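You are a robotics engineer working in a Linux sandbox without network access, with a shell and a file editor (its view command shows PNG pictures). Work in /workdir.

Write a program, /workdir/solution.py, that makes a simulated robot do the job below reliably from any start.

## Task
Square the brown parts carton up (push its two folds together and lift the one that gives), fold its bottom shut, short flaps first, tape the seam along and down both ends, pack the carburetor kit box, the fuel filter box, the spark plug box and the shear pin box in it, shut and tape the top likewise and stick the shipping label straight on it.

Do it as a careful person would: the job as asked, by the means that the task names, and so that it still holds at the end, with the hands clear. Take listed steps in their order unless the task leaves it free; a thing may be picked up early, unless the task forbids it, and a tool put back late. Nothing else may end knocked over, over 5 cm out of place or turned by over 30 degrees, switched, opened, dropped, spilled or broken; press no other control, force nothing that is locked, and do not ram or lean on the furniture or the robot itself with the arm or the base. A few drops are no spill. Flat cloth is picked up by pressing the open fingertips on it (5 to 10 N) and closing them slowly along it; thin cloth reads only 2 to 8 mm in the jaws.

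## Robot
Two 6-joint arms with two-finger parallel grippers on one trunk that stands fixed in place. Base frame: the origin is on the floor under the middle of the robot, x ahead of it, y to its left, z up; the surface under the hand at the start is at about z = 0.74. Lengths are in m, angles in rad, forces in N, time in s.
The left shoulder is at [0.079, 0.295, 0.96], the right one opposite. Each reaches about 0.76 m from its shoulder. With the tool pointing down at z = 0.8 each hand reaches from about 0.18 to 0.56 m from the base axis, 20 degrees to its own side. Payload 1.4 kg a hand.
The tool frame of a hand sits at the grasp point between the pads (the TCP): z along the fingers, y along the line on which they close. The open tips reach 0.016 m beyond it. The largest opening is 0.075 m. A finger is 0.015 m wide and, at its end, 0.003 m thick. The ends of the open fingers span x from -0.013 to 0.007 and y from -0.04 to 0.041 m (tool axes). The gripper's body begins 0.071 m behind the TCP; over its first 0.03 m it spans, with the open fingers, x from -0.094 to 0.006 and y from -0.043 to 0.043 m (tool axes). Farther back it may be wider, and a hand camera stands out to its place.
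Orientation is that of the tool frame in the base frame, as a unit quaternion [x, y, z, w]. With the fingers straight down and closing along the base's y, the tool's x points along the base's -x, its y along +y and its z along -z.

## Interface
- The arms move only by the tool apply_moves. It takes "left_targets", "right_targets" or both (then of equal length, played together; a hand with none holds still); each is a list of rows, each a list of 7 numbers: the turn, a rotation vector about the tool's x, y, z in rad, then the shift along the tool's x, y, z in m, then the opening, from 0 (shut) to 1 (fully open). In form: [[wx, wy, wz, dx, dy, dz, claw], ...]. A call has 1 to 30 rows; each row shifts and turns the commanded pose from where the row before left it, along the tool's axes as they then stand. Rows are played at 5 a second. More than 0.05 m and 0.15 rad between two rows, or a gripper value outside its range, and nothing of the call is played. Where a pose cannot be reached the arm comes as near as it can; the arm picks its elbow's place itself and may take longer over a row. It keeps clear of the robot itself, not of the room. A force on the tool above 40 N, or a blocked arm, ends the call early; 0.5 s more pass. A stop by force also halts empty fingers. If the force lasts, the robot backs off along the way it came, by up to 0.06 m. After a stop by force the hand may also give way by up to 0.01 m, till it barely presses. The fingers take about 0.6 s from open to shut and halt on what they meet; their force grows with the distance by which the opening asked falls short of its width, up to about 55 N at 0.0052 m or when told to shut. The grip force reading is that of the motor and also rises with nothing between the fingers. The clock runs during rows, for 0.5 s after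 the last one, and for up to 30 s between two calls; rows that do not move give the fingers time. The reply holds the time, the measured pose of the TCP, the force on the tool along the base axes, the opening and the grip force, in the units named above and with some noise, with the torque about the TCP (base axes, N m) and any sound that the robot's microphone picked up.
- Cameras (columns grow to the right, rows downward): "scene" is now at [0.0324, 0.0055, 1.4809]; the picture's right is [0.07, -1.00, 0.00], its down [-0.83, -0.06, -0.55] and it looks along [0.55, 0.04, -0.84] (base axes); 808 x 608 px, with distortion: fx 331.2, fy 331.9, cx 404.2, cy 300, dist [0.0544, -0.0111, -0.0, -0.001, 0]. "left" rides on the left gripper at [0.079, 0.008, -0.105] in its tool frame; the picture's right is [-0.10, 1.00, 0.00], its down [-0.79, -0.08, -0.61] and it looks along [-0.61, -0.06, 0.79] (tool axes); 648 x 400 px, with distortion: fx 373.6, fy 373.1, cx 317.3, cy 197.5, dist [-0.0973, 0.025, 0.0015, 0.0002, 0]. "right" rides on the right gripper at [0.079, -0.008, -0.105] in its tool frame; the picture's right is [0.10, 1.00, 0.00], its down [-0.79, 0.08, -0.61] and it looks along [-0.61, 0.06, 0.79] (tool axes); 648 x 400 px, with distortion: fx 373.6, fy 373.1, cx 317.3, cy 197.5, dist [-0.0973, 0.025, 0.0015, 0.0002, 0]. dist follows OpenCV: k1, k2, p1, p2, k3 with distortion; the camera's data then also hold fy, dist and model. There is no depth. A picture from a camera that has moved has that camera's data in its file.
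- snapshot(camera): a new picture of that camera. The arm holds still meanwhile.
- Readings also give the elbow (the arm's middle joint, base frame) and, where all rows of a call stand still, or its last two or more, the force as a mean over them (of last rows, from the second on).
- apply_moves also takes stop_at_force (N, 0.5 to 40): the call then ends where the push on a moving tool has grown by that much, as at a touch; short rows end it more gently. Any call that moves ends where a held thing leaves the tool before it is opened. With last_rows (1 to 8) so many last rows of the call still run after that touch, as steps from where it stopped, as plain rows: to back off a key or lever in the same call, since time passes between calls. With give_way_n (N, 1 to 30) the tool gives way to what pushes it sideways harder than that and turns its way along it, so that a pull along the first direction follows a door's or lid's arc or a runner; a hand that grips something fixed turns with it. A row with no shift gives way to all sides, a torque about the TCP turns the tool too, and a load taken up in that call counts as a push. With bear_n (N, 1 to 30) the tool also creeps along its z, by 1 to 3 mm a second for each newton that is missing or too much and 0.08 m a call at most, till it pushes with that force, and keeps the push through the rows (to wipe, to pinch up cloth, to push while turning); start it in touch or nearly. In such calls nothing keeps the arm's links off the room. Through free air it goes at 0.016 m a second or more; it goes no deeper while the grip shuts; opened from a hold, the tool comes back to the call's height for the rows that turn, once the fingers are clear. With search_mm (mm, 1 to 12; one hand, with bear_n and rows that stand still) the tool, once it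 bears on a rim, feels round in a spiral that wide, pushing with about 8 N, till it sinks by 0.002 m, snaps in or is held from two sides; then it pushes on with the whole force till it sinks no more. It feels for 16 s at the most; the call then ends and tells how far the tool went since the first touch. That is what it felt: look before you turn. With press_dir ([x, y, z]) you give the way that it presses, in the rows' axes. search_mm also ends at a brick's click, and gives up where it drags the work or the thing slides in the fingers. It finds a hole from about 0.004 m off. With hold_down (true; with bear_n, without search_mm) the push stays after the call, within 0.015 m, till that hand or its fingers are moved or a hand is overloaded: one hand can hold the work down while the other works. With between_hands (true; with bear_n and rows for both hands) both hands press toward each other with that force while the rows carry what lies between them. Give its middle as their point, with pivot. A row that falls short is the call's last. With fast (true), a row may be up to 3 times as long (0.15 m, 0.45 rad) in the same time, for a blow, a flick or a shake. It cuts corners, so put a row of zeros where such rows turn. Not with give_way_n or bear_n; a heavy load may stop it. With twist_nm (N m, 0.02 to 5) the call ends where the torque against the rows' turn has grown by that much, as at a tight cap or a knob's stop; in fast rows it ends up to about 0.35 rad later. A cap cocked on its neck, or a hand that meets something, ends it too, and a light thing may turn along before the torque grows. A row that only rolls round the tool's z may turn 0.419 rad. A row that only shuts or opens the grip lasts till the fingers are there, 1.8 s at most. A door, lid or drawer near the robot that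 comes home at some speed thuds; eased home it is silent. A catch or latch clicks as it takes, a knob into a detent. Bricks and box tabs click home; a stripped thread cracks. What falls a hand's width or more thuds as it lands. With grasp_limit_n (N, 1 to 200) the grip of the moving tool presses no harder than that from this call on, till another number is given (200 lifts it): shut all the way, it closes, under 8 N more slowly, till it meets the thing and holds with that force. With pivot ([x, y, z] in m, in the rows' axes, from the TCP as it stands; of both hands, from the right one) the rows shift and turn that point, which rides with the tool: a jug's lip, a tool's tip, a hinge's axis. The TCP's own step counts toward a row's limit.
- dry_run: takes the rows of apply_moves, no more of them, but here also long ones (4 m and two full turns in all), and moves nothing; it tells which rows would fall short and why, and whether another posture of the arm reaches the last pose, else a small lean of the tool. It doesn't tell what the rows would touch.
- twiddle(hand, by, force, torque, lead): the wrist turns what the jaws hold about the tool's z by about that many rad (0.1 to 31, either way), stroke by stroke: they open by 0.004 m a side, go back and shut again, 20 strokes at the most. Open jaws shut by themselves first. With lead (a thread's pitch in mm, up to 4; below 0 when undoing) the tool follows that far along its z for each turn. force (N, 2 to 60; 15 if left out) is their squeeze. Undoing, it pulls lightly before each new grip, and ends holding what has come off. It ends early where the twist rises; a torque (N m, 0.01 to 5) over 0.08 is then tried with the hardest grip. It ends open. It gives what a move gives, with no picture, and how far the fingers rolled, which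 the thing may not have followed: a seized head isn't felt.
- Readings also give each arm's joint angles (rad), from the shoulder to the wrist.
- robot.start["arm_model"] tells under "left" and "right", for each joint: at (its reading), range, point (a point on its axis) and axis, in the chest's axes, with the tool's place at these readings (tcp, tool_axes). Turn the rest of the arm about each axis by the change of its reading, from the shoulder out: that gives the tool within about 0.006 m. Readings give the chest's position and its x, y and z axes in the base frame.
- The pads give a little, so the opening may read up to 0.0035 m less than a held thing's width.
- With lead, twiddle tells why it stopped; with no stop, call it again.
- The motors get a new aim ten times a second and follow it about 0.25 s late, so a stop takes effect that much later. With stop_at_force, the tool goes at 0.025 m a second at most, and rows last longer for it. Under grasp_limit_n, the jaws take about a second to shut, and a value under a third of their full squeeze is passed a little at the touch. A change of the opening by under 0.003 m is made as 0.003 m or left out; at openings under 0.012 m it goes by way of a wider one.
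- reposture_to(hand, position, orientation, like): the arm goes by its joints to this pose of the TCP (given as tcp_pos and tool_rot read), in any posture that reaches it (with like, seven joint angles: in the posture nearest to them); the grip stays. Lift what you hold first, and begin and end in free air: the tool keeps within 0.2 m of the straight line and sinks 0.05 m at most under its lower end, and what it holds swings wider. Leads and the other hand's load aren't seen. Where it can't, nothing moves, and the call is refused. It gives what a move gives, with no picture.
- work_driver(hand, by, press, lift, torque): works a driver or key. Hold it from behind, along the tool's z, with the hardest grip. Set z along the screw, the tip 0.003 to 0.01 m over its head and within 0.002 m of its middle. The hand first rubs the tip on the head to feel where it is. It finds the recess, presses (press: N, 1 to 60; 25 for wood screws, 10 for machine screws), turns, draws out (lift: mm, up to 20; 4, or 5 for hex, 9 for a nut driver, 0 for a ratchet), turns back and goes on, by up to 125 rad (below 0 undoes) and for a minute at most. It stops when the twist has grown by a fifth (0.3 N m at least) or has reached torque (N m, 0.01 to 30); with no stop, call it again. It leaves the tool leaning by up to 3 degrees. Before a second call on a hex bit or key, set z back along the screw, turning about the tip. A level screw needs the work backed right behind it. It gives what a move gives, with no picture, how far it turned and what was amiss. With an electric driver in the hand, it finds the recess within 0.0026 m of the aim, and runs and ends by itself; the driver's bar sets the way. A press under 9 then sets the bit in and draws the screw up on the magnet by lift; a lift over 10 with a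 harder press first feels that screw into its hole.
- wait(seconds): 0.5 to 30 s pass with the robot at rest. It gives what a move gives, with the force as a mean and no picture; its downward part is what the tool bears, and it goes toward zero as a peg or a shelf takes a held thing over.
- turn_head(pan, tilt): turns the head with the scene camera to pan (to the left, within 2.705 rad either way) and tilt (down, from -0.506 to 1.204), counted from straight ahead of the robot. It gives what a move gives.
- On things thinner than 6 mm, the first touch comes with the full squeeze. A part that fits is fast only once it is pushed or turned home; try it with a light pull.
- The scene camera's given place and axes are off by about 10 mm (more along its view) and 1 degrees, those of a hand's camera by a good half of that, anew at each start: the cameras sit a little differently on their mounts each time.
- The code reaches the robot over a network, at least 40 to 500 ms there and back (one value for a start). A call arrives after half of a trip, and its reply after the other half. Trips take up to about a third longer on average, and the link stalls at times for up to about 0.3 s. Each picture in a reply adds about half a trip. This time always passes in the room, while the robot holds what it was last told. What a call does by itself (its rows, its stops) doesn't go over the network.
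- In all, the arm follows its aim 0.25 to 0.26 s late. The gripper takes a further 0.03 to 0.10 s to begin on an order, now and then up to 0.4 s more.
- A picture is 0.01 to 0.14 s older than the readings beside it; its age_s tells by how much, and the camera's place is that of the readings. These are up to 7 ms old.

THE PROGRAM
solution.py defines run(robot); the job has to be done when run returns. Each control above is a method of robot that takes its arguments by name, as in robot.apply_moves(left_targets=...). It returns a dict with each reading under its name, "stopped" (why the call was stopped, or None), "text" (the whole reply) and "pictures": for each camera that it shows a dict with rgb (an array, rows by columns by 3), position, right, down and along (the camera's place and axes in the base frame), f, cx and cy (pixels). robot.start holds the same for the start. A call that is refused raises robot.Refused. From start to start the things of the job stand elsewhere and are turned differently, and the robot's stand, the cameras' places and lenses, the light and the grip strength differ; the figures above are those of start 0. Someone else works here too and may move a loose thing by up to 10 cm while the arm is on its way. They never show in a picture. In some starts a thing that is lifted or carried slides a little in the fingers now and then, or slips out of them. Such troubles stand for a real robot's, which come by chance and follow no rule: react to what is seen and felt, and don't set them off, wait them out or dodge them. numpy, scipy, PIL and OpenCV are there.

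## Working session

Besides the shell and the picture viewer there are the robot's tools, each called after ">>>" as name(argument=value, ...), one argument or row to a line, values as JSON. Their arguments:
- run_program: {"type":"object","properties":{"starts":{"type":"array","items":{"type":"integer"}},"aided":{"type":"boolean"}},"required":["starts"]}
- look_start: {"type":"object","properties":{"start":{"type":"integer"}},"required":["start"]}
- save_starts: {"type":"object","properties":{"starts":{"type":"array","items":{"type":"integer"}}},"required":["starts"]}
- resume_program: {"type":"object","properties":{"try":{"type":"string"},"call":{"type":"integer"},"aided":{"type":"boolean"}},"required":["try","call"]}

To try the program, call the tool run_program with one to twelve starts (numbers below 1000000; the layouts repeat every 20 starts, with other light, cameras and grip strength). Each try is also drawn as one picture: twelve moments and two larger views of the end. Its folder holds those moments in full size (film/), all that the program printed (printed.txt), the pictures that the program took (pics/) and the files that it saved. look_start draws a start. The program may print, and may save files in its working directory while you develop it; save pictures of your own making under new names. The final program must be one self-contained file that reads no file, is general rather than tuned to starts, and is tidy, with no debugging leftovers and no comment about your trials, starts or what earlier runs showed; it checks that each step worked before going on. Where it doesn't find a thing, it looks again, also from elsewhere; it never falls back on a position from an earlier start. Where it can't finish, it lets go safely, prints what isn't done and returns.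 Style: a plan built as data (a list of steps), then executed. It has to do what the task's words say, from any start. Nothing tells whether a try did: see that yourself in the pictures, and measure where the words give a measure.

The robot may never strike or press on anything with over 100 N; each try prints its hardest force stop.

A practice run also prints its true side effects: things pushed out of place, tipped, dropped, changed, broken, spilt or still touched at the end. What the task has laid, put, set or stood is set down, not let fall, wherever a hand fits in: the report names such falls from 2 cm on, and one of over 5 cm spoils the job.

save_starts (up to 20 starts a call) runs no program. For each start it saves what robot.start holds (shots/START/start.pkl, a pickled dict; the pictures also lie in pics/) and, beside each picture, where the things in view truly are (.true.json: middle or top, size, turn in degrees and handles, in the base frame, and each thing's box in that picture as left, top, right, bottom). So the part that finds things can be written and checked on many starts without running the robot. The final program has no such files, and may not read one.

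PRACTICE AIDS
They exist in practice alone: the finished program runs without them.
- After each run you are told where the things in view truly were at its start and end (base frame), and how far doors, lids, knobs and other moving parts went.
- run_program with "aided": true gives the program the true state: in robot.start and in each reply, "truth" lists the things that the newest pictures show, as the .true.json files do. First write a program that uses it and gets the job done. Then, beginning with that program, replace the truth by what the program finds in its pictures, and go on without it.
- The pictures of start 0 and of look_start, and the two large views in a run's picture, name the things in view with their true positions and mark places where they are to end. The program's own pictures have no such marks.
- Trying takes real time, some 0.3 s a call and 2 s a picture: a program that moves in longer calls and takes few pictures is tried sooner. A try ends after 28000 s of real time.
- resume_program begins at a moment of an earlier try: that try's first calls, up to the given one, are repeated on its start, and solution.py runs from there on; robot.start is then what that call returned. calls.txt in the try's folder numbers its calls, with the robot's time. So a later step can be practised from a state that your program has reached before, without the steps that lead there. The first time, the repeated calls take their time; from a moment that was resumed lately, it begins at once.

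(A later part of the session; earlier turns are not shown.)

>>> run_program(
  starts=[9,1,2,4,5,8,10,11,13,14,15,18],
  aided=true,
)

```text
start 9: the program ran to its end; ended at 1599 s after 894 calls; force stops 0; side effects: none; picture: runs/096_start9/film.png
truly, at the start (base frame, m): brown parts carton middle [0.348, -0.061, 0.742], turned -62.0 degrees; carburetor kit box middle [0.454, 0.253, 0.757], turned -48.0 degrees; brown parts carton inside top [0.307, -0.084, 0.818], turned -62.0 degrees; fuel filter box middle [0.443, 0.149, 0.761], turned -173.0 degrees; spark plug box middle [0.263, 0.163, 0.753], turned -167.0 degrees; shear pin box middle [0.296, 0.345, 0.755], turned 51.0 degrees; shipping label middle [0.609, -0.359, 0.815], turned -93.0 degrees; brown parts carton left bottom flap middle [0.257, -0.076, 0.748], turned to 0.0 degrees (shut 90.0, open 0.0); brown parts carton front bottom flap middle [0.268, -0.105, 0.742], turned to 0.0 degrees (shut 90.0, open 0.0); brown parts carton left wall middle [0.334, -0.035, 0.748], turned to 2.0 degrees (shut 90.0, open 0.0); brown parts carton back bottom flap middle [0.339, -0.237, 0.751], turned to 0.0 degrees (shut 90.0, open 0.0); brown parts carton back wall middle [0.42, -0.193, 0.751], turned to 178.0 degrees (shut 90.0, open 0.0); brown parts carton left top flap middle [0.411, 0.007, 0.748], turned to 0.0 degrees (shut 90.0, open 0.0); brown parts carton front top flap middle [0.429, -0.018, 0.742], turned to 0.0 degrees (shut 90.0, open 0.0); brown parts carton back top flap middle [0.5, -0.15, 0.751], turned to 0.0 degrees (shut 90.0, open 0.0); label feeder middle [0.635, -0.36, 0.777], turned -93.0 degrees
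truly, at the end (base frame, m): brown parts carton middle [0.419, 0.116, 0.795], turned 12.0 degrees; carburetor kit box middle [0.383, 0.06, 0.764], turned 14.0 degrees; fuel filter box middle [0.398, -0.008, 0.768], turned -169.0 degrees; spark plug box middle [0.491, 0.011, 0.76], turned -172.0 degrees; shear pin box middle [0.475, 0.08, 0.762], turned 13.0 degrees; shipping label middle [0.427, 0.072, 0.85], turned -77.0 degrees; red tape gun middle [0.397, -0.516, 0.769], turned -2.0 degrees
truly, parts that move: brown parts carton left bottom flap turns from 90 (shut) to 0 (open) degrees: 0 at the start, 0 to 153.9 on the way, 89.7 at the end; brown parts carton front bottom flap turns from 90 (shut) to 0 (open) degrees: 0 at the start, 0 to 90.3 on the way, 90 at the end; brown parts carton left wall turns from 90 (shut) to 0 (open) degrees: 2 at the start, 2 to 135 on the way, 87.4 at the end; brown parts carton back bottom flap turns from 90 (shut) to 0 (open) degrees: 0 at the start, -59.1 to 90.3 on the way, 90 at the end; brown parts carton back wall turns from 90 (shut) to 0 (open) degrees: 178 at the start, 45 to 178 on the way, 92.6 at the end; brown parts carton left top flap turns from 90 (shut) to 0 (open) degrees: 0 at the start, -71 to 135.3 on the way, 90 at the end; brown parts carton front top flap turns from 90 (shut) to 0 (open) degrees: 0 at the start, -2.9 to 90.3 on the way, 90.3 at the end; brown parts carton back top flap turns from 90 (shut) to 0 (open) degrees: 0 at the start, -2.9 to 90.3 on the way, 90.2 at the end

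start 1: the program ran to its end; ended at 1441 s after 786 calls; force stops 0; side effects: none; picture: runs/096_start1/film.png
truly, at the start (base frame, m): brown parts carton middle [0.48, 0.015, 0.742], turned -90.0 degrees; carburetor kit box middle [0.596, 0.358, 0.757], turned -162.0 degrees; brown parts carton inside top [0.433, 0.015, 0.818], turned -90.0 degrees; fuel filter box middle [0.438, 0.406, 0.761], turned -26.0 degrees; spark plug box middle [0.59, 0.214, 0.753], turned -137.0 degrees; shear pin box middle [0.374, 0.302, 0.755], turned -178.0 degrees; shipping label middle [0.65, -0.305, 0.815], turned -90.0 degrees; brown parts carton back bottom flap middle [0.389, -0.135, 0.751], turned to 0.0 degrees (shut 90.0, open 0.0); brown parts carton front bottom flap middle [0.389, 0.015, 0.742], turned to 0.0 degrees (shut 90.0, open 0.0); brown parts carton left bottom flap middle [0.393, 0.045, 0.748], turned to 0.0 degrees (shut 90.0, open 0.0); brown parts carton back wall middle [0.48, -0.135, 0.751], turned to 178.0 degrees (shut 90.0, open 0.0); brown parts carton left wall middle [0.48, 0.045, 0.748], turned to 2.0 degrees (shut 90.0, open 0.0); brown parts carton back top flap middle [0.571, -0.135, 0.751], turned to 0.0 degrees (shut 90.0, open 0.0); brown parts carton front top flap middle [0.571, 0.015, 0.742], turned to 0.0 degrees (shut 90.0, open 0.0); brown parts carton left top flap middle [0.567, 0.045, 0.748], turned to 0.0 degrees (shut 90.0, open 0.0); red tape gun middle [0.489, -0.441, 0.769], turned 2.0 degrees
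truly, at the end (base frame, m): brown parts carton middle [0.429, 0.118, 0.795], turned 9.0 degrees; carburetor kit box middle [0.394, 0.071, 0.764], turned -169.0 degrees; fuel filter box middle [0.4, 0.005, 0.768], turned 9.0 degrees; spark plug box middle [0.499, 0.017, 0.76], turned -173.0 degrees; shear pin box middle [0.489, 0.085, 0.762], turned -172.0 degrees; red tape gun middle [0.482, -0.436, 0.769], turned 1.0 degrees
truly, parts that move: brown parts carton back bottom flap turns from 90 (shut) to 0 (open) degrees: 0 at the start, -70.4 to 90.3 on the way, 90 at the end; brown parts carton front bottom flap turns from 90 (shut) to 0 (open) degrees: 0 at the start, 0 to 90.3 on the way, 90 at the end; brown parts carton left bottom flap turns from 90 (shut) to 0 (open) degrees: 0 at the start, 0 to 148.1 on the way, 89.7 at the end; brown parts carton back wall turns from 90 (shut) to 0 (open) degrees: 178 at the start, 45 to 178 on the way, 92.5 at the end; brown parts carton left wall turns from 90 (shut) to 0 (open) degrees: 2 at the start, 2 to 135 on the way, 87.5 at the end; brown parts carton back top flap turns from 90 (shut) to 0 (open) degrees: 0 at the start, -1.3 to 90.3 on the way, 90.2 at the end; brown parts carton front top flap turns from 90 (shut) to 0 (open) degrees: 0 at the start, -1 to 90.3 on the way, 90.3 at the end; brown parts carton left top flap turns from 90 (shut) to 0 (open) degrees: 0 at the start, -71 to 135.3 on the way, 89.9 at the end

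start 2: the program ran to its end; ended at 1339 s after 797 calls; force stops 0; side effects: none; picture: runs/096_start2/film.png
truly, at the start (base frame, m): brown parts carton middle [0.359, -0.049, 0.742], turned -71.0 degrees; carburetor kit box middle [0.316, 0.298, 0.757], turned 180.0 degrees; brown parts carton inside top [0.315, -0.064, 0.818], turned -71.0 degrees; fuel filter box middle [0.542, 0.258, 0.761], turned -8.0 degrees; spark plug box middle [0.3, 0.145, 0.753], turned -114.0 degrees; shear pin box middle [0.535, 0.149, 0.755], turned -52.0 degrees; shipping label middle [0.666, -0.315, 0.815], turned -95.0 degrees; brown parts carton front bottom flap middle [0.273, -0.078, 0.742], turned to 0.0 degrees (shut 90.0, open 0.0); brown parts carton left bottom flap middle [0.267, -0.049, 0.748], turned to 0.0 degrees (shut 90.0, open 0.0); brown parts carton back bottom flap middle [0.322, -0.22, 0.751], turned to 0.0 degrees (shut 90.0, open 0.0); brown parts carton left wall middle [0.349, -0.02, 0.748], turned to 2.0 degrees (shut 90.0, open 0.0); brown parts carton back wall middle [0.408, -0.19, 0.751], turned to 178.0 degrees (shut 90.0, open 0.0); brown parts carton left top flap middle [0.432, 0.008, 0.748], turned to 0.0 degrees (shut 90.0, open 0.0); brown parts carton front top flap middle [0.446, -0.019, 0.742], turned to 0.0 degrees (shut 90.0, open 0.0); brown parts carton back top flap middle [0.495, -0.16, 0.751], turned to 0.0 degrees (shut 90.0, open 0.0); red tape gun middle [0.433, -0.41, 0.769], turned -2.0 degrees
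truly, at the end (base frame, m): brown parts carton middle [0.431, 0.116, 0.795], turned 10.0 degrees; carburetor kit box middle [0.397, 0.068, 0.764], turned -169.0 degrees; fuel filter box middle [0.407, -0.001, 0.768], turned 9.0 degrees; spark plug box middle [0.504, 0.017, 0.76], turned -169.0 degrees; shear pin box middle [0.494, 0.082, 0.762], turned 11.0 degrees; red tape gun middle [0.436, -0.406, 0.769], turned -3.0 degrees
truly, parts that move: brown parts carton front bottom flap turns from 90 (shut) to 0 (open) degrees: 0 at the start, 0 to 90.3 on the way, 90 at the end; brown parts carton left bottom flap turns from 90 (shut) to 0 (open) degrees: 0 at the start, 0 to 147.2 on the way, 89.7 at the end; brown parts carton back bottom flap turns from 90 (shut) to 0 (open) degrees: 0 at the start, -74.5 to 90.3 on the way, 90 at the end; brown parts carton left wall turns from 90 (shut) to 0 (open) degrees: 2 at the start, 2 to 135 on the way, 87.4 at the end; brown parts carton back wall turns from 90 (shut) to 0 (open) degrees: 178 at the start, 45 to 178 on the way, 92.6 at the end; brown parts carton left top flap turns from 90 (shut) to 0 (open) degrees: 0 at the start, -64.8 to 135.4 on the way, 89.9 at the end; brown parts carton front top flap turns from 90 (shut) to 0 (open) degrees: 0 at the start, 0 to 90.3 on the way, 90.2 at the end; brown parts carton back top flap turns from 90 (shut) to 0 (open) degrees: 0 at the start, -1.4 to 90.3 on the way, 90.2 at the end

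start 4: the program ran to its end; ended at 1239 s after 771 calls; force stops 0; side effects: parcel label is still touched; picture: runs/096_start4/film.png
truly, at the start (base frame, m): brown parts carton middle [0.486, 0.032, 0.742], turned -103.0 degrees; carburetor kit box middle [0.486, 0.302, 0.757], turned 117.0 degrees; brown parts carton inside top [0.44, 0.043, 0.818], turned -103.0 degrees; fuel filter box middle [0.503, 0.441, 0.761], turned -79.0 degrees; spark plug box middle [0.37, 0.311, 0.753], turned -159.0 degrees; shear pin box middle [0.416, 0.464, 0.755], turned 71.0 degrees; brown parts carton back bottom flap middle [0.363, -0.092, 0.751], turned to 0.0 degrees (shut 90.0, open 0.0); brown parts carton front bottom flap middle [0.397, 0.053, 0.742], turned to 0.0 degrees (shut 90.0, open 0.0); brown parts carton left bottom flap middle [0.408, 0.082, 0.748], turned to 0.0 degrees (shut 90.0, open 0.0); brown parts carton back wall middle [0.452, -0.113, 0.751], turned to 178.0 degrees (shut 90.0, open 0.0); brown parts carton left wall middle [0.493, 0.062, 0.748], turned to 2.0 degrees (shut 90.0, open 0.0); brown parts carton back top flap middle [0.54, -0.134, 0.751], turned to 0.0 degrees (shut 90.0, open 0.0); brown parts carton front top flap middle [0.575, 0.012, 0.742], turned to 0.0 degrees (shut 90.0, open 0.0); brown parts carton left top flap middle [0.578, 0.042, 0.748], turned to 0.0 degrees (shut 90.0, open 0.0); red tape gun middle [0.424, -0.353, 0.769], turned 1.0 degrees
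truly, at the end (base frame, m): brown parts carton middle [0.435, 0.116, 0.795], turned 7.0 degrees; carburetor kit box middle [0.4, 0.069, 0.764], turned -170.0 degrees; fuel filter box middle [0.408, 0.002, 0.768], turned 7.0 degrees; spark plug box middle [0.498, 0.014, 0.76], turned -173.0 degrees; shear pin box middle [0.492, 0.083, 0.762], turned 7.0 degrees; shipping label middle [0.26, -0.464, 0.99], turned 150.0 degrees; red tape gun middle [0.411, -0.345, 0.769], turned 1.0 degrees
truly, parts that move: brown parts carton back bottom flap turns from 90 (shut) to 0 (open) degrees: 0 at the start, -42.4 to 90.3 on the way, 90 at the end; brown parts carton front bottom flap turns from 90 (shut) to 0 (open) degrees: 0 at the start, -1.3 to 90.3 on the way, 90 at the end; brown parts carton left bottom flap turns from 90 (shut) to 0 (open) degrees: 0 at the start, 0 to 150.1 on the way, 89.7 at the end; brown parts carton back wall turns from 90 (shut) to 0 (open) degrees: 178 at the start, 45 to 178 on the way, 92.3 at the end; brown parts carton left wall turns from 90 (shut) to 0 (open) degrees: 2 at the start, 2 to 135 on the way, 87.7 at the end; brown parts carton back top flap turns from 90 (shut) to 0 (open) degrees: 0 at the start, -1.7 to 90.3 on the way, 90.3 at the end; brown parts carton front top flap turns from 90 (shut) to 0 (open) degrees: 0 at the start, 0 to 90.3 on the way, 90.3 at the end; brown parts carton left top flap turns from 90 (shut) to 0 (open) degrees: 0 at the start, -71.5 to 135.2 on the way, 90 at the end

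start 5: the program ran to its end; ended at 1298 s after 825 calls; force stops 0; side effects: none; picture: runs/096_start5/film.png
truly, at the start (base frame, m): brown parts carton middle [0.43, -0.035, 0.742], turned -90.0 degrees; carburetor kit box middle [0.529, 0.322, 0.757], turned -129.0 degrees; brown parts carton inside top [0.383, -0.035, 0.818], turned -90.0 degrees; fuel filter box middle [0.48, 0.202, 0.761], turned 113.0 degrees; spark plug box middle [0.34, 0.181, 0.753], turned -32.0 degrees; shear pin box middle [0.321, 0.377, 0.755], turned -175.0 degrees; shipping label middle [0.6, -0.355, 0.815], turned -90.0 degrees; red tape gun middle [0.439, -0.491, 0.769], turned 2.0 degrees; brown parts carton left bottom flap middle [0.343, -0.005, 0.748], turned to 0.0 degrees (shut 90.0, open 0.0); brown parts carton left wall middle [0.43, -0.005, 0.748], turned to 2.0 degrees (shut 90.0, open 0.0); brown parts carton front bottom flap middle [0.339, -0.035, 0.742], turned to 0.0 degrees (shut 90.0, open 0.0); brown parts carton right bottom flap middle [0.343, -0.215, 0.744], turned to -0.0 degrees (shut 90.0, open 0.0); brown parts carton back bottom flap middle [0.339, -0.185, 0.751], turned to 0.0 degrees (shut 90.0, open 0.0); brown parts carton left top flap middle [0.517, -0.005, 0.748], turned to 0.0 degrees (shut 90.0, open 0.0); brown parts carton right wall middle [0.43, -0.215, 0.744], turned to 2.0 degrees (shut 90.0, open 0.0); brown parts carton back wall middle [0.43, -0.185, 0.751], turned to 178.0 degrees (shut 90.0, open 0.0)
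truly, at the end (base frame, m): brown parts carton middle [0.425, 0.113, 0.795], turned 12.0 degrees; carburetor kit box middle [0.398, 0.061, 0.764], turned -165.0 degrees; fuel filter box middle [0.406, -0.007, 0.768], turned -169.0 degrees; spark plug box middle [0.5, 0.014, 0.76], turned 13.0 degrees; shear pin box middle [0.489, 0.079, 0.762], turned -168.0 degrees; shipping label middle [0.442, 0.07, 0.85], turned -79.0 degrees; red tape gun middle [0.431, -0.48, 0.769], turned 0.0 degrees
truly, parts that move: brown parts carton left bottom flap turns from 90 (shut) to 0 (open) degrees: 0 at the start, 0 to 149.2 on the way, 89.7 at the end; brown parts carton left wall turns from 90 (shut) to 0 (open) degrees: 2 at the start, 2 to 135 on the way, 87.5 at the end; brown parts carton front bottom flap turns from 90 (shut) to 0 (open) degrees: 0 at the start, -1.4 to 90.3 on the way, 90 at the end; brown parts carton right bottom flap turns from 90 (shut) to 0 (open) degrees: -0 at the start, -0 to 148.2 on the way, 89.7 at the end; brown parts carton back bottom flap turns from 90 (shut) to 0 (open) degrees: 0 at the start, -83 to 90.3 on the way, 90 at the end; brown parts carton left top flap turns from 90 (shut) to 0 (open) degrees: 0 at the start, -64.3 to 135.3 on the way, 90 at the end; brown parts carton right wall turns from 90 (shut) to 0 (open) degrees: 2 at the start, 2 to 135 on the way, 87.5 at the end; brown parts carton back wall turns from 90 (shut) to 0 (open) degrees: 178 at the start, 45 to 178 on the way, 92.5 at the end

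start 8: the program ran to its end; ended at 1524 s after 967 calls; force stops 1, the hardest at 40 N; side effects: none; picture: runs/096_start8/film.png
truly, at the start (base frame, m): brown parts carton middle [0.43, 0.015, 0.742], turned -90.0 degrees; carburetor kit box middle [0.516, 0.378, 0.757], turned -5.0 degrees; brown parts carton inside top [0.383, 0.015, 0.818], turned -90.0 degrees; fuel filter box middle [0.53, 0.284, 0.761], turned -42.0 degrees; spark plug box middle [0.313, 0.286, 0.753], turned 172.0 degrees; shear pin box middle [0.327, 0.404, 0.755], turned -26.0 degrees; shipping label middle [0.6, -0.305, 0.815], turned -90.0 degrees; brown parts carton back bottom flap middle [0.339, -0.135, 0.751], turned to 0.0 degrees (shut 90.0, open 0.0); brown parts carton front bottom flap middle [0.339, 0.015, 0.742], turned to 0.0 degrees (shut 90.0, open 0.0); brown parts carton left bottom flap middle [0.343, 0.045, 0.748], turned to 0.0 degrees (shut 90.0, open 0.0); brown parts carton back wall middle [0.43, -0.135, 0.751], turned to 178.0 degrees (shut 90.0, open 0.0); brown parts carton left wall middle [0.43, 0.045, 0.748], turned to 2.0 degrees (shut 90.0, open 0.0); brown parts carton left top flap middle [0.517, 0.045, 0.748], turned to 0.0 degrees (shut 90.0, open 0.0); brown parts carton back top flap middle [0.521, -0.135, 0.751], turned to 0.0 degrees (shut 90.0, open 0.0); brown parts carton front top flap middle [0.521, 0.015, 0.742], turned to 0.0 degrees (shut 90.0, open 0.0)
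truly, at the end (base frame, m): brown parts carton middle [0.437, 0.105, 0.795], turned 10.0 degrees; carburetor kit box middle [0.402, 0.059, 0.764], turned 10.0 degrees; fuel filter box middle [0.417, -0.012, 0.768], turned 11.0 degrees; spark plug box middle [0.507, 0.006, 0.76], turned -168.0 degrees; shear pin box middle [0.493, 0.072, 0.762], turned 13.0 degrees; shipping label middle [0.267, -0.464, 0.994], turned 145.0 degrees; red tape gun middle [0.438, -0.426, 0.769], turned 5.0 degrees
truly, parts that move: brown parts carton back bottom flap turns from 90 (shut) to 0 (open) degrees: 0 at the start, -69.3 to 90.3 on the way, 90 at the end; brown parts carton front bottom flap turns from 90 (shut) to 0 (open) degrees: 0 at the start, -1.7 to 90.3 on the way, 90 at the end; brown parts carton left bottom flap turns from 90 (shut) to 0 (open) degrees: 0 at the start, 0 to 152 on the way, 89.7 at the end; brown parts carton back wall turns from 90 (shut) to 0 (open) degrees: 178 at the start, 45 to 178 on the way, 92.5 at the end; brown parts carton left wall turns from 90 (shut) to 0 (open) degrees: 2 at the start, 2 to 135 on the way, 87.5 at the end; brown parts carton left top flap turns from 90 (shut) to 0 (open) degrees: 0 at the start, -77.3 to 135.3 on the way, 90 at the end; brown parts carton back top flap turns from 90 (shut) to 0 (open) degrees: 0 at the start, -1.4 to 90.3 on the way, 90.2 at the end; brown parts carton front top flap turns from 90 (shut) to 0 (open) degrees: 0 at the start, -0.8 to 90.3 on the way, 90.3 at the end

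start 10: the program ran to its end; ended at 750 s after 444 calls; force stops 0; side effects: none; picture: runs/096_start10/film.png
truly, at the start (base frame, m): brown parts carton middle [0.272, -0.085, 0.742], turned -78.0 degrees; carburetor kit box middle [0.481, 0.024, 0.757], turned 22.0 degrees; brown parts carton inside top [0.226, -0.094, 0.818], turned -78.0 degrees; fuel filter box middle [0.421, 0.347, 0.761], turned 62.0 degrees; spark plug box middle [0.3, 0.142, 0.753], turned -81.0 degrees; shear pin box middle [0.273, 0.265, 0.755], turned -81.0 degrees; shipping label middle [0.565, -0.389, 0.815], turned -80.0 degrees; brown parts carton back top flap middle [0.392, -0.213, 0.751], turned to 0.0 degrees (shut 90.0, open 0.0); brown parts carton back wall middle [0.303, -0.231, 0.751], turned to 178.0 degrees (shut 90.0, open 0.0); brown parts carton front top flap middle [0.361, -0.066, 0.742], turned to 0.0 degrees (shut 90.0, open 0.0); brown parts carton left top flap middle [0.351, -0.037, 0.748], turned to 0.0 degrees (shut 90.0, open 0.0); brown parts carton back bottom flap middle [0.213, -0.25, 0.751], turned to 0.0 degrees (shut 90.0, open 0.0); brown parts carton left wall middle [0.266, -0.055, 0.748], turned to 2.0 degrees (shut 90.0, open 0.0); brown parts carton front bottom flap middle [0.183, -0.104, 0.742], turned to 0.0 degrees (shut 90.0, open 0.0); brown parts carton left bottom flap middle [0.18, -0.073, 0.748], turned to 0.0 degrees (shut 90.0, open 0.0); red tape gun middle [0.328, -0.419, 0.769], turned -6.0 degrees
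truly, at the end (base frame, m): carburetor kit box middle [0.518, 0.415, 0.757], turned -29.0 degrees; spark plug box middle [0.548, 0.295, 0.753], turned -30.0 degrees; shipping label middle [0.565, -0.389, 0.815], turned -80.0 degrees; red tape gun middle [0.474, -0.428, 0.789], turned -91.0 degrees; label feeder middle [0.591, -0.384, 0.777], turned -80.0 degrees
truly, parts that move: brown parts carton back top flap turns from 90 (shut) to 0 (open) degrees: 0 at the start, -0.9 to 11.1 on the way, 1.2 at the end; brown parts carton back wall turns from 90 (shut) to 0 (open) degrees: 178 at the start, 45 to 178 on the way, 92.5 at the end; brown parts carton front top flap turns from 90 (shut) to 0 (open) degrees: 0 at the start, -3 to 3.4 on the way, 0.3 at the end; brown parts carton left top flap turns from 90 (shut) to 0 (open) degrees: 0 at the start, -0.8 to 0 on the way, -0.8 at the end; brown parts carton back bottom flap turns from 90 (shut) to 0 (open) degrees: 0 at the start, -81.3 to 90.3 on the way, 90.3 at the end; brown parts carton left wall turns from 90 (shut) to 0 (open) degrees: 2 at the start, 2 to 135 on the way, 87.5 at the end; brown parts carton front bottom flap turns from 90 (shut) to 0 (open) degrees: 0 at the start, 0 to 90.3 on the way, 90.3 at the end; brown parts carton left bottom flap turns from 90 (shut) to 0 (open) degrees: 0 at the start, 0 to 150.3 on the way, 90.2 at the end

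start 11: the program ran to its end; ended at 1319 s after 818 calls; force stops 0; side effects: none; picture: runs/096_start11/film.png
truly, at the start (base frame, m): brown parts carton middle [0.373, -0.058, 0.742], turned -119.0 degrees; carburetor kit box middle [0.488, 0.278, 0.757], turned 83.0 degrees; brown parts carton inside top [0.332, -0.035, 0.818], turned -119.0 degrees; fuel filter box middle [0.453, 0.157, 0.761], turned -93.0 degrees; spark plug box middle [0.355, 0.337, 0.753], turned -129.0 degrees; shear pin box middle [0.375, 0.135, 0.755], turned 122.0 degrees; shipping label middle [0.595, -0.313, 0.815], turned -100.0 degrees; brown parts carton back wall middle [0.301, -0.189, 0.751], turned to 178.0 degrees (shut 90.0, open 0.0); brown parts carton back bottom flap middle [0.221, -0.145, 0.751], turned to 0.0 degrees (shut 90.0, open 0.0); brown parts carton back top flap middle [0.38, -0.233, 0.751], turned to 0.0 degrees (shut 90.0, open 0.0); brown parts carton left wall middle [0.388, -0.032, 0.748], turned to 2.0 degrees (shut 90.0, open 0.0); brown parts carton front bottom flap middle [0.294, -0.014, 0.742], turned to 0.0 degrees (shut 90.0, open 0.0); brown parts carton left bottom flap middle [0.312, 0.011, 0.748], turned to 0.0 degrees (shut 90.0, open 0.0); brown parts carton front top flap middle [0.453, -0.102, 0.742], turned to 0.0 degrees (shut 90.0, open 0.0); brown parts carton left top flap middle [0.464, -0.074, 0.748], turned to 0.0 degrees (shut 90.0, open 0.0); red tape gun middle [0.379, -0.37, 0.769], turned 2.0 degrees
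truly, at the end (base frame, m): brown parts carton middle [0.425, 0.116, 0.795], turned 11.0 degrees; carburetor kit box middle [0.402, 0.065, 0.764], turned 13.0 degrees; fuel filter box middle [0.406, -0.006, 0.768], turned -171.0 degrees; spark plug box middle [0.5, 0.016, 0.76], turned -166.0 degrees; shear pin box middle [0.49, 0.084, 0.762], turned -166.0 degrees; shipping label middle [0.443, 0.072, 0.85], turned -80.0 degrees; red tape gun middle [0.373, -0.362, 0.769], turned 2.0 degrees
truly, parts that move: brown parts carton back wall turns from 90 (shut) to 0 (open) degrees: 178 at the start, 45 to 178 on the way, 92.6 at the end; brown parts carton back bottom flap turns from 90 (shut) to 0 (open) degrees: 0 at the start, -81.1 to 90.3 on the way, 90 at the end; brown parts carton back top flap turns from 90 (shut) to 0 (open) degrees: 0 at the start, -1.1 to 90.3 on the way, 90.2 at the end; brown parts carton left wall turns from 90 (shut) to 0 (open) degrees: 2 at the start, 2 to 135 on the way, 87.4 at the end; brown parts carton front bottom flap turns from 90 (shut) to 0 (open) degrees: 0 at the start, -2.6 to 90.3 on the way, 90 at the end; brown parts carton left bottom flap turns from 90 (shut) to 0 (open) degrees: 0 at the start, 0 to 151.1 on the way, 89.7 at the end; brown parts carton front top flap turns from 90 (shut) to 0 (open) degrees: 0 at the start, 0 to 90.3 on the way, 90.2 at the end; brown parts carton left top flap turns from 90 (shut) to 0 (open) degrees: 0 at the start, -69.3 to 135.3 on the way, 89.9 at the end

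start 13: the program ran to its end; ended at 1627 s after 786 calls; force stops 0; side effects: none; picture: runs/096_start13/film.png
truly, at the start (base frame, m): brown parts carton middle [0.38, 0.065, 0.742], turned -90.0 degrees; carburetor kit box middle [0.384, 0.374, 0.757], turned -177.0 degrees; brown parts carton inside top [0.333, 0.065, 0.818], turned -90.0 degrees; fuel filter box middle [0.339, 0.259, 0.761], turned -61.0 degrees; spark plug box middle [0.286, 0.465, 0.753], turned 158.0 degrees; shear pin box middle [0.547, 0.32, 0.755], turned -17.0 degrees; shipping label middle [0.55, -0.255, 0.815], turned -90.0 degrees; brown parts carton front bottom flap middle [0.289, 0.065, 0.742], turned to 0.0 degrees (shut 90.0, open 0.0); brown parts carton left bottom flap middle [0.293, 0.095, 0.748], turned to 0.0 degrees (shut 90.0, open 0.0); brown parts carton back bottom flap middle [0.289, -0.085, 0.751], turned to 0.0 degrees (shut 90.0, open 0.0); brown parts carton left wall middle [0.38, 0.095, 0.748], turned to 2.0 degrees (shut 90.0, open 0.0); brown parts carton back wall middle [0.38, -0.085, 0.751], turned to 178.0 degrees (shut 90.0, open 0.0); brown parts carton left top flap middle [0.467, 0.095, 0.748], turned to 0.0 degrees (shut 90.0, open 0.0); brown parts carton front top flap middle [0.471, 0.065, 0.742], turned to 0.0 degrees (shut 90.0, open 0.0); brown parts carton back top flap middle [0.471, -0.085, 0.751], turned to 0.0 degrees (shut 90.0, open 0.0)
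truly, at the end (base frame, m): brown parts carton middle [0.434, 0.122, 0.795], turned 9.0 degrees; carburetor kit box middle [0.397, 0.076, 0.764], turned -170.0 degrees; fuel filter box middle [0.405, 0.007, 0.768], turned 9.0 degrees; spark plug box middle [0.496, 0.022, 0.76], turned -172.0 degrees; shear pin box middle [0.489, 0.088, 0.762], turned 8.0 degrees; red tape gun middle [0.378, -0.378, 0.769], turned 2.0 degrees
truly, parts that move: brown parts carton front bottom flap turns from 90 (shut) to 0 (open) degrees: 0 at the start, -1.8 to 90.3 on the way, 90 at the end; brown parts carton left bottom flap turns from 90 (shut) to 0 (open) degrees: 0 at the start, 0 to 150.5 on the way, 89.7 at the end; brown parts carton back bottom flap turns from 90 (shut) to 0 (open) degrees: 0 at the start, -76.1 to 90.3 on the way, 90 at the end; brown parts carton left wall turns from 90 (shut) to 0 (open) degrees: 2 at the start, 2 to 135 on the way, 87.4 at the end; brown parts carton back wall turns from 90 (shut) to 0 (open) degrees: 178 at the start, 45 to 178 on the way, 92.6 at the end; brown parts carton left top flap turns from 90 (shut) to 0 (open) degrees: 0 at the start, -78.3 to 135.3 on the way, 89.9 at the end; brown parts carton front top flap turns from 90 (shut) to 0 (open) degrees: 0 at the start, 0 to 90.3 on the way, 90.2 at the end; brown parts carton back top flap turns from 90 (shut) to 0 (open) degrees: 0 at the start, -1 to 90.3 on the way, 90.2 at the end

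start 14: the program ran to its end; ended at 1617 s after 828 calls; force stops 0; side effects: none; picture: runs/096_start14/film.png
truly, at the start (base frame, m): brown parts carton middle [0.248, 0.019, 0.742], turned -87.0 degrees; carburetor kit box middle [0.417, 0.276, 0.757], turned -2.0 degrees; brown parts carton inside top [0.201, 0.016, 0.818], turned -87.0 degrees; fuel filter box middle [0.386, 0.189, 0.761], turned 143.0 degrees; spark plug box middle [0.242, 0.265, 0.753], turned -20.0 degrees; shear pin box middle [0.244, 0.393, 0.755], turned -167.0 degrees; shipping label middle [0.518, -0.277, 0.815], turned -79.0 degrees; brown parts carton back wall middle [0.257, -0.131, 0.751], turned to 178.0 degrees (shut 90.0, open 0.0); brown parts carton back top flap middle [0.348, -0.125, 0.751], turned to 0.0 degrees (shut 90.0, open 0.0); brown parts carton left wall middle [0.246, 0.049, 0.748], turned to 2.0 degrees (shut 90.0, open 0.0); brown parts carton front top flap middle [0.339, 0.024, 0.742], turned to 0.0 degrees (shut 90.0, open 0.0); brown parts carton left top flap middle [0.333, 0.054, 0.748], turned to 0.0 degrees (shut 90.0, open 0.0); brown parts carton back bottom flap middle [0.166, -0.136, 0.751], turned to 0.0 degrees (shut 90.0, open 0.0); brown parts carton left bottom flap middle [0.159, 0.044, 0.748], turned to 0.0 degrees (shut 90.0, open 0.0); carton leaflet middle [0.656, 0.142, 0.873], turned -93.0 degrees; label feeder middle [0.543, -0.272, 0.777], turned -79.0 degrees
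truly, at the end (base frame, m): brown parts carton middle [0.43, 0.116, 0.795], turned 9.0 degrees; carburetor kit box middle [0.399, 0.066, 0.764], turned 10.0 degrees; fuel filter box middle [0.41, -0.003, 0.768], turned -171.0 degrees; spark plug box middle [0.5, 0.014, 0.76], turned 11.0 degrees; shear pin box middle [0.49, 0.082, 0.762], turned -168.0 degrees; shipping label middle [0.447, 0.072, 0.85], turned -80.0 degrees; red tape gun middle [0.333, -0.433, 0.769], turned 2.0 degrees
truly, parts that move: brown parts carton back wall turns from 90 (shut) to 0 (open) degrees: 178 at the start, 45 to 178 on the way, 92.6 at the end; brown parts carton back top flap turns from 90 (shut) to 0 (open) degrees: 0 at the start, -0.4 to 90.3 on the way, 90.2 at the end; brown parts carton left wall turns from 90 (shut) to 0 (open) degrees: 2 at the start, 2 to 135 on the way, 87.4 at the end; brown parts carton front top flap turns from 90 (shut) to 0 (open) degrees: 0 at the start, -0.8 to 90.3 on the way, 90.2 at the end; brown parts carton left top flap turns from 90 (shut) to 0 (open) degrees: 0 at the start, -72.6 to 135.3 on the way, 89.9 at the end; brown parts carton back bottom flap turns from 90 (shut) to 0 (open) degrees: 0 at the start, -82.1 to 90.3 on the way, 90 at the end; brown parts carton left bottom flap turns from 90 (shut) to 0 (open) degrees: 0 at the start, 0 to 151.2 on the way, 89.7 at the end; brown parts carton front bottom flap turns from 90 (shut) to 0 (open) degrees: 0 at the start, -2 to 90.3 on the way, 90 at the end

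start 15: the program ran to its end; ended at 1521 s after 920 calls; force stops 0; side effects: none; picture: runs/096_start15/film.png
truly, at the start (base frame, m): brown parts carton middle [0.458, 0.03, 0.742], turned -116.0 degrees; carburetor kit box middle [0.443, 0.468, 0.757], turned -20.0 degrees; brown parts carton inside top [0.416, 0.051, 0.818], turned -116.0 degrees; fuel filter box middle [0.617, 0.147, 0.761], turned 27.0 degrees; spark plug box middle [0.519, 0.317, 0.753], turned 148.0 degrees; shear pin box middle [0.373, 0.285, 0.755], turned 50.0 degrees; shipping label middle [0.598, -0.238, 0.815], turned -91.0 degrees; brown parts carton back bottom flap middle [0.31, -0.063, 0.751], turned to 0.0 degrees (shut 90.0, open 0.0); brown parts carton back wall middle [0.391, -0.104, 0.751], turned to 178.0 degrees (shut 90.0, open 0.0); brown parts carton front bottom flap middle [0.377, 0.071, 0.742], turned to 0.0 degrees (shut 90.0, open 0.0); brown parts carton left bottom flap middle [0.393, 0.096, 0.748], turned to 0.0 degrees (shut 90.0, open 0.0); brown parts carton back top flap middle [0.473, -0.145, 0.751], turned to 0.0 degrees (shut 90.0, open 0.0); brown parts carton left wall middle [0.472, 0.057, 0.748], turned to 2.0 degrees (shut 90.0, open 0.0); brown parts carton front top flap middle [0.54, -0.011, 0.742], turned to 0.0 degrees (shut 90.0, open 0.0); brown parts carton left top flap middle [0.55, 0.018, 0.748], turned to 0.0 degrees (shut 90.0, open 0.0); label feeder middle [0.624, -0.238, 0.777], turned -91.0 degrees
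truly, at the end (base frame, m): brown parts carton middle [0.416, 0.136, 0.795], turned 12.0 degrees; carburetor kit box middle [0.384, 0.083, 0.764], turned 16.0 degrees; fuel filter box middle [0.392, 0.017, 0.768], turned 13.0 degrees; spark plug box middle [0.493, 0.036, 0.76], turned -170.0 degrees; shear pin box middle [0.479, 0.101, 0.762], turned 10.0 degrees; red tape gun middle [0.432, -0.428, 0.769], turned -21.0 degrees
truly, parts that move: brown parts carton back bottom flap turns from 90 (shut) to 0 (open) degrees: 0 at the start, -78 to 90.3 on the way, 90 at the end; brown parts carton back wall turns from 90 (shut) to 0 (open) degrees: 178 at the start, 45 to 178 on the way, 92.3 at the end; brown parts carton front bottom flap turns from 90 (shut) to 0 (open) degrees: 0 at the start, 0 to 90.3 on the way, 90 at the end; brown parts carton left bottom flap turns from 90 (shut) to 0 (open) degrees: 0 at the start, 0 to 148.1 on the way, 89.7 at the end; brown parts carton back top flap turns from 90 (shut) to 0 (open) degrees: 0 at the start, -2.9 to 90.3 on the way, 90.2 at the end; brown parts carton left wall turns from 90 (shut) to 0 (open) degrees: 2 at the start, 2 to 135 on the way, 87.7 at the end; brown parts carton front top flap turns from 90 (shut) to 0 (open) degrees: 0 at the start, -5.6 to 90.3 on the way, 90.3 at the end; brown parts carton left top flap turns from 90 (shut) to 0 (open) degrees: 0 at the start, -69.2 to 135.3 on the way, 90 at the end

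start 18: the program ran to its end; ended at 1356 s after 836 calls; force stops 0; side effects: none; picture: runs/096_start18/film.png
truly, at the start (base frame, m): brown parts carton middle [0.42, 0.105, 0.742], turned -67.0 degrees; carburetor kit box middle [0.447, 0.335, 0.757], turned -79.0 degrees; brown parts carton inside top [0.376, 0.086, 0.818], turned -67.0 degrees; fuel filter box middle [0.6, 0.307, 0.761], turned 14.0 degrees; spark plug box middle [0.323, 0.305, 0.753], turned -12.0 degrees; shear pin box middle [0.336, 0.403, 0.755], turned -5.0 degrees; shipping label middle [0.698, -0.182, 0.815], turned -110.0 degrees; brown parts carton front bottom flap middle [0.336, 0.069, 0.742], turned to 0.0 degrees (shut 90.0, open 0.0); brown parts carton left bottom flap middle [0.327, 0.098, 0.748], turned to 0.0 degrees (shut 90.0, open 0.0); brown parts carton back bottom flap middle [0.394, -0.069, 0.751], turned to 0.0 degrees (shut 90.0, open 0.0); brown parts carton left wall middle [0.408, 0.132, 0.748], turned to 2.0 degrees (shut 90.0, open 0.0); brown parts carton back wall middle [0.478, -0.033, 0.751], turned to 178.0 degrees (shut 90.0, open 0.0); brown parts carton left top flap middle [0.489, 0.166, 0.748], turned to 0.0 degrees (shut 90.0, open 0.0); brown parts carton front top flap middle [0.504, 0.14, 0.742], turned to 0.0 degrees (shut 90.0, open 0.0); brown parts carton back top flap middle [0.562, 0.002, 0.751], turned to 0.0 degrees (shut 90.0, open 0.0); red tape gun middle [0.437, -0.354, 0.769], turned -23.0 degrees
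truly, at the end (base frame, m): brown parts carton middle [0.43, 0.111, 0.795], turned 8.0 degrees; carburetor kit box middle [0.4, 0.064, 0.764], turned 9.0 degrees; fuel filter box middle [0.405, -0.003, 0.768], turned 11.0 degrees; spark plug box middle [0.5, 0.009, 0.76], turned 9.0 degrees; shear pin box middle [0.491, 0.076, 0.762], turned 10.0 degrees; red tape gun middle [0.429, -0.351, 0.769], turned -26.0 degrees
truly, parts that move: brown parts carton front bottom flap turns from 90 (shut) to 0 (open) degrees: 0 at the start, -0.5 to 90.3 on the way, 90 at the end; brown parts carton left bottom flap turns from 90 (shut) to 0 (open) degrees: 0 at the start, 0 to 149.4 on the way, 89.7 at the end; brown parts carton back bottom flap turns from 90 (shut) to 0 (open) degrees: 0 at the start, -54.1 to 90.3 on the way, 90 at the end; brown parts carton left wall turns from 90 (shut) to 0 (open) degrees: 2 at the start, 2 to 135 on the way, 87.4 at the end; brown parts carton back wall turns from 90 (shut) to 0 (open) degrees: 178 at the start, 45 to 178 on the way, 92.6 at the end; brown parts carton left top flap turns from 90 (shut) to 0 (open) degrees: 0 at the start, -68.5 to 135.3 on the way, 89.9 at the end; brown parts carton front top flap turns from 90 (shut) to 0 (open) degrees: 0 at the start, 0 to 90.3 on the way, 90.2 at the end; brown parts carton back top flap turns from 90 (shut) to 0 (open) degrees: 0 at the start, -0.9 to 90.3 on the way, 90.2 at the end
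```

```bash
cd /workdir; dev/st 096 200
```

```text
096_start1 #476 19 'the spark plug box is not where it was') @see_box:2179<grip_box:2198<pack:2288
    END done t 1441 real 1995
096_start2 END done t 1339 real 1923
096_start4 #477 20 'the shear pin box is not where it was') @see_box:2179<grip_box:2198<pack:2288
    #717 28 '(stopped in row 8 (right hand): the held thing left the tool; the commanded pose is now the measured one)') @take_label:2378
    #727 28 'the right hand falls short of its goal') @travel:657<travel:1213<take_label:2363
    While letting go: the left hand falls short of its goal.
    While letting go: the right hand falls short of its goal.
    #742 28 'the right hand falls short of its goal') @travel:657<travel:1213<take_label:2363
    While letting go: the left hand falls short of its goal.
    While letting go: the robot refused a move (it found no way there; nothing moved).
    #758 28 'the right hand falls short of its goal') @travel:657<travel:1213<take_label:2363
    While letting go: the left hand falls short of its goal.
    END FAIL 28 t 1239 real 1800
096_start5 #79 1 '(stopped in row 3 (left hand): the held thing left the tool; the commanded pose is now the measured one)') @creep:663<put_box:2210
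    While letting go: a move ended early (stopped in row 1 (left hand): the held thing left the tool; the commanded pose is
    END done t 1298 real 1858
096_start8 #267 10 'the tape does not run in one piece down the near end') @near_end:1988<tape:2004
    #361 10 'the tape does not run in one piece down the near end') @near_end:1988<tape:2004
    #632 19 'the spark plug box is not where it was') @see_box:2179<grip_box:2198<pack:2288
    #653 19 '(stopped in row 6 (left hand): the held thing left the tool; the commanded pose is now the measured one)') @grip_box:2203<pack:2288
    #869 26 '(stopped in row 9 (right hand): the held thing left the tool; the commanded pose is now the measured one)') @travel:657<lay_gun:1795<return_gun:1835
    #918 28 '(stopped in row 4 (right hand): the force on the tool passed its limit at 40 N (the readings are from after the stop); the commanded pose is now the measured one)') @take_label:2375
    #928 28 'the right hand falls short of its goal') @travel:657<travel:1213<take_label:2363
    #939 28 'the right hand falls short of its goal') @travel:657<travel:1213<take_label:2363
    While letting go: the right hand falls short of its goal.
    #954 28 'the right hand falls short of its goal') @travel:657<travel:1213<take_label:2363
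    While letting go: the right hand falls short of its goal.
    END FAIL 28 t 1524 real 2217
096_start9 #101 1 '(stopped in row 6 (left hand): the held thing left the tool; the commanded pose is now the measured one)') @travel:657<travel:1213<put_box:2209<move_box:2243
    #328 9 '(stopped in row 6 (right hand): the held thing left the tool; the commanded pose is now the measured one)') @grip_gun:1788<take_gun:1993
    #504 16 'the near flap does not stay out of the way') @spread_near_flap:2277
    END done t 1599 real 2178
096_start10 #352 11 '(stopped in row 29 (right hand): the held thing left the tool; the commanded pose is now the measured one)') @travel:657<lay_gun:1795<put_gun:2009
    #374 9 'the tape gun is not to be seen') @find:1243<grip_gun:1778<take_gun:1993
    #395 9 'the tape gun is not to be seen') @find:1243<grip_gun:1778<take_gun:1993
    #416 9 'the tape gun is not to be seen') @find:1243<grip_gun:1778<take_gun:1993
    #437 9 'the tape gun is not to be seen') @find:1243<grip_gun:1778<take_gun:1993
    END FAIL 9 t 750 real 1016
096_start11 #524 19 '(stopped in row 6 (left hand): the held thing left the tool; the commanded pose is now the measured one)') @grip_box:2203<pack:2288
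    END done t 1319 real 1875
096_start13 END done t 1627 real 2207
096_start14 END done t 1617 real 2233
096_start15 #159 2 'the right hand falls short of its goal') @raise_flap:1443
    #192 2 'the right hand falls short of its goal') @raise_flap:1443
    #227 2 'the right hand falls short of its goal') @raise_flap:1443
    END done t 1521 real 2107
096_start18 #428 18 'the fuel filter box is not where it was') @see_box:2179<grip_box:2198<pack:2288
    END done t 1356 real 1939
```

```bash
cd /workdir; for s in 4 8; do awk '/^== 28/{c++} c>=1' runs/096_start$s/log.txt | cut -d'|' -f1 | cut -c1-330 | grep -v "  @" | head -42; done
```

```text
== 28 take the label (call 704, t 1114)
#705 look scene 
    find shipping label ([661,-235,815] -1.6 94 100)
#706 R 574,-256,866 e-1,-3,7 o34   
#707 wait   
#708 look right 
    label 0 50 [14,-3,-10] -880m 99
#709 R 599,-238,818 e-4,-2,5 o34   
    miss [5,2,-6]
#710 R 616,-235,809 e-4,0,6 o34   
    miss [1,-1,-4]
#711 R 630,-234,811 e-2,1,9 o34   
    miss [-2,-2,-6]
#712 R 635,-236,805 e-3,1,7 o34   
    miss [0,-1,0]
#713 R 642,-237,807 e-2,1,9 o34   
    miss [-1,0,-2]
#714 look right 
#715 R 644,-236,817 e9,1,17 o1   
#716 look right 
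#717 R 636,-239,830 e-8,-2,-71 o0 stopped in row 8 (right hand): the held thing left the tool; the commanded pose is now the  
  print: Trying to take the label: a move ended early (stopped in row 8 (right hand): the held thing left the tool; the commanded
TROUBLE 28 Trouble('a move ended early (stopped in row 8 (right hand): the held thing left the tool; the commanded pose is now the measured one)')
#718 look scene 
#719 L 264,503,1101 e1,2,-5 o75   
#720 R 633,-239,902 e-2,-1,-10 o0   
#721 reposture_to   
#722 L 263,502,1026 e3,3,-4 o75   
#723 R 263,-504,1029 e3,-3,-1 o75   
#724 wait   
== 28 take the label (call 724, t 1139)
#725 look scene 
    find shipping label ([-38,522,815] 89.4 67 91)
#726 R 602,166,1152 e0,-4,2 o34   
#727 R 220,423,1034 e217,-6,160 o34  right hand out of reach, approached as far as the arm can: row 14 (row 14: the arm would meet the other arm; short by 0.035 m and 0.07 rad) 
    GAP r body-59 LR7
  print: Trying to take the label: the right hand falls short of its goal.
TROUBLE 28 Trouble('the right hand falls short of its goal')
#728 look scene 
#729 L 265,506,1026 e1,1,-80 o75  left hand out of reach, approached as far as the arm can: row 1 (row 1: the arm would meet the other arm; short by 0.006 m and 0.0 rad) 
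    GAP l LR-4
  print: While letting go: the left hand falls short of its goal.
== 28 take the label (call 907, t 1412)
#908 look scene 
    find shipping label ([587,-288,815] 581m 94 100)
#909 R 503,-309,862 e2,-1,4 o34   
#910 wait   
#911 look right 
    label 0 50 [4,-3,-10] -405m 99
#912 R 517,-293,812 e-3,-2,0 o34   
    miss [4,2,0]
#913 R 532,-292,804 e-3,-2,0 o34   
    miss [1,1,0]
#914 R 548,-290,807 e-1,0,2 o34   
    miss [-2,-1,-3]
#915 R 554,-290,807 e-1,0,3 o34   
    miss [-1,-1,-2]
#916 R 559,-291,805 e-1,0,2 o34   
    miss [0,0,0]
#917 look right 
#918 R 563,-290,820 e13,1,16 o0 stopped in row 4 (right hand): the force on the tool passed its limit at 40 N (the reading  
  print: Trying to take the label: a move ended early (stopped in row 4 (right hand): the force on the tool passed its limit at 4
TROUBLE 28 Trouble('a move ended early (stopped in row 4 (right hand): the force on the tool passed its limit at 40 N (the readings are from after the stop); the commanded pose is now the measured one)')
#919 look scene 
#920 L 262,498,1107 e0,-1,-2 o75   
#921 R 557,-291,879 e-4,-1,-18 o0   
#922 reposture_to   
#923 L 261,499,1029 e1,-1,-1 o75   
#924 R 261,-501,1024 e1,-1,-6 o75   
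#925 wait   
== 28 take the label (call 925, t 1435)
#926 look scene 
    find shipping label ([-1,474,815] 88.8 87 36)
#927 R 304,295,940 e0,-2,7 o35   
#928 R 227,335,914 e197,-45,57 o35  right hand out of reach, approached as far as the arm can: row 3 (row 3: the arm would meet the other arm; short by 0.007 m and 0.017 rad) 
    GAP r body-65
  print: Trying to take the label: the right hand falls short of its goal.
TROUBLE 28 Trouble('the right hand falls short of its goal')
#929 look scene 
#930 L 261,497,1106 e1,-1,-1 o75   
#931 R 210,345,1000 e0,0,6 o35   
#932 reposture_to   
#933 L 262,499,1028 e2,-1,-1 o75   
#934 R 397,-440,1042 e5,1,0 o75   
```

```bash
cd /workdir && python3 dev/views.py 2 1 - runs/096_start4/v714_right.pkl runs/096_start4/v716_right.pkl runs/096_start8/v917_right.pkl runs/096_start5/$(ls runs/096_start5 | grep right.pkl | tail -3 | head -1); for s in 9 1 2 5 11 13 14 15 18; do awk '/^== 28/{c++} c==1' runs/096_start$s/log.txt | cut -d'|' -f1 | cut -c1-200 | head -22 | grep -E "label 0|label -|label [12]| R " | tail -n +2 | sed -n '1p;6,8p' | tr '\n' ' '; grep -m1 "  held" runs/096_start$s/log.txt| cut -c1-40; done
```

```text
    label 0 50 [11,-3,-16] -2.0 99 #847 R 580,-355,801 e-1,0,9 o34    #849 R 579,-356,810 e7,0,16 o0    #851 R 580,-356,894 e-2,1,-5 o0        held [0.9,17.5] [25,5] 101 78 (true 
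    label 0 50 [4,-2,-5] -631m 100 #739 R 614,-304,810 e-5,0,6 o35    #741 R 613,-303,822 e3,1,14 o0    #743 R 612,-303,902 e-4,2,-7 o0        held [1.0,16.5] [19,4] 101 81 (true 
    label 0 50 [4,-4,-6] 327m 100 #750 R 632,-309,809 e2,3,3 o34    #752 R 635,-309,819 e15,3,11 o0    #754 R 633,-309,896 e0,1,-12 o0        held [0.6,17.3] [27,1] 100 76 (true 
    label 0 50 [8,-6,-7] 432m 99 #778 R 565,-353,809 e0,3,4 o34    #780 R 562,-354,822 e8,2,16 o0    #782 R 564,-352,900 e-2,1,-7 o0        held [0.2,16.6] [23,-1] 100 77 (true
    label 0 50 [11,-4,-10] 276m 99 #771 R 564,-307,806 e4,-1,4 o34        held [-0.2,17.9] [29,1] 98 71 (true 
    label 0 50 [12,-3,-8] -3m 99 #739 R 522,-245,808 e0,0,4 o34    #741 R 523,-244,816 e10,1,9 o0    #743 R 523,-245,903 e-2,0,-5 o0        held [0.9,19.1] [34,1] 101 69 (true 
    label 0 50 [7,-2,-9] -44m 99 #781 R 482,-283,807 e-1,-2,1 o34    #783 R 479,-284,815 e6,-2,8 o0    #785 R 480,-285,897 e-3,-2,-9 o0        held [-0.7,17.8] [26,2] 100 76 (true
    label 0 50 [1,4,-4] -582m 100 #873 R 560,-258,812 e1,0,6 o35    #875 R 562,-257,821 e12,0,12 o0    #877 R 562,-259,905 e0,0,-6 o0        held [-0.2,17.5] [26,6] 99 77 (true 
    label 0 50 [10,-3,-8] 220m 99 #789 R 671,-159,808 e0,4,8 o34    #791 R 671,-159,819 e9,2,17 o0    #793 R 670,-160,893 e-2,1,-12 o0        held [0.4,16.4] [24,0] 101 75 (true 
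```

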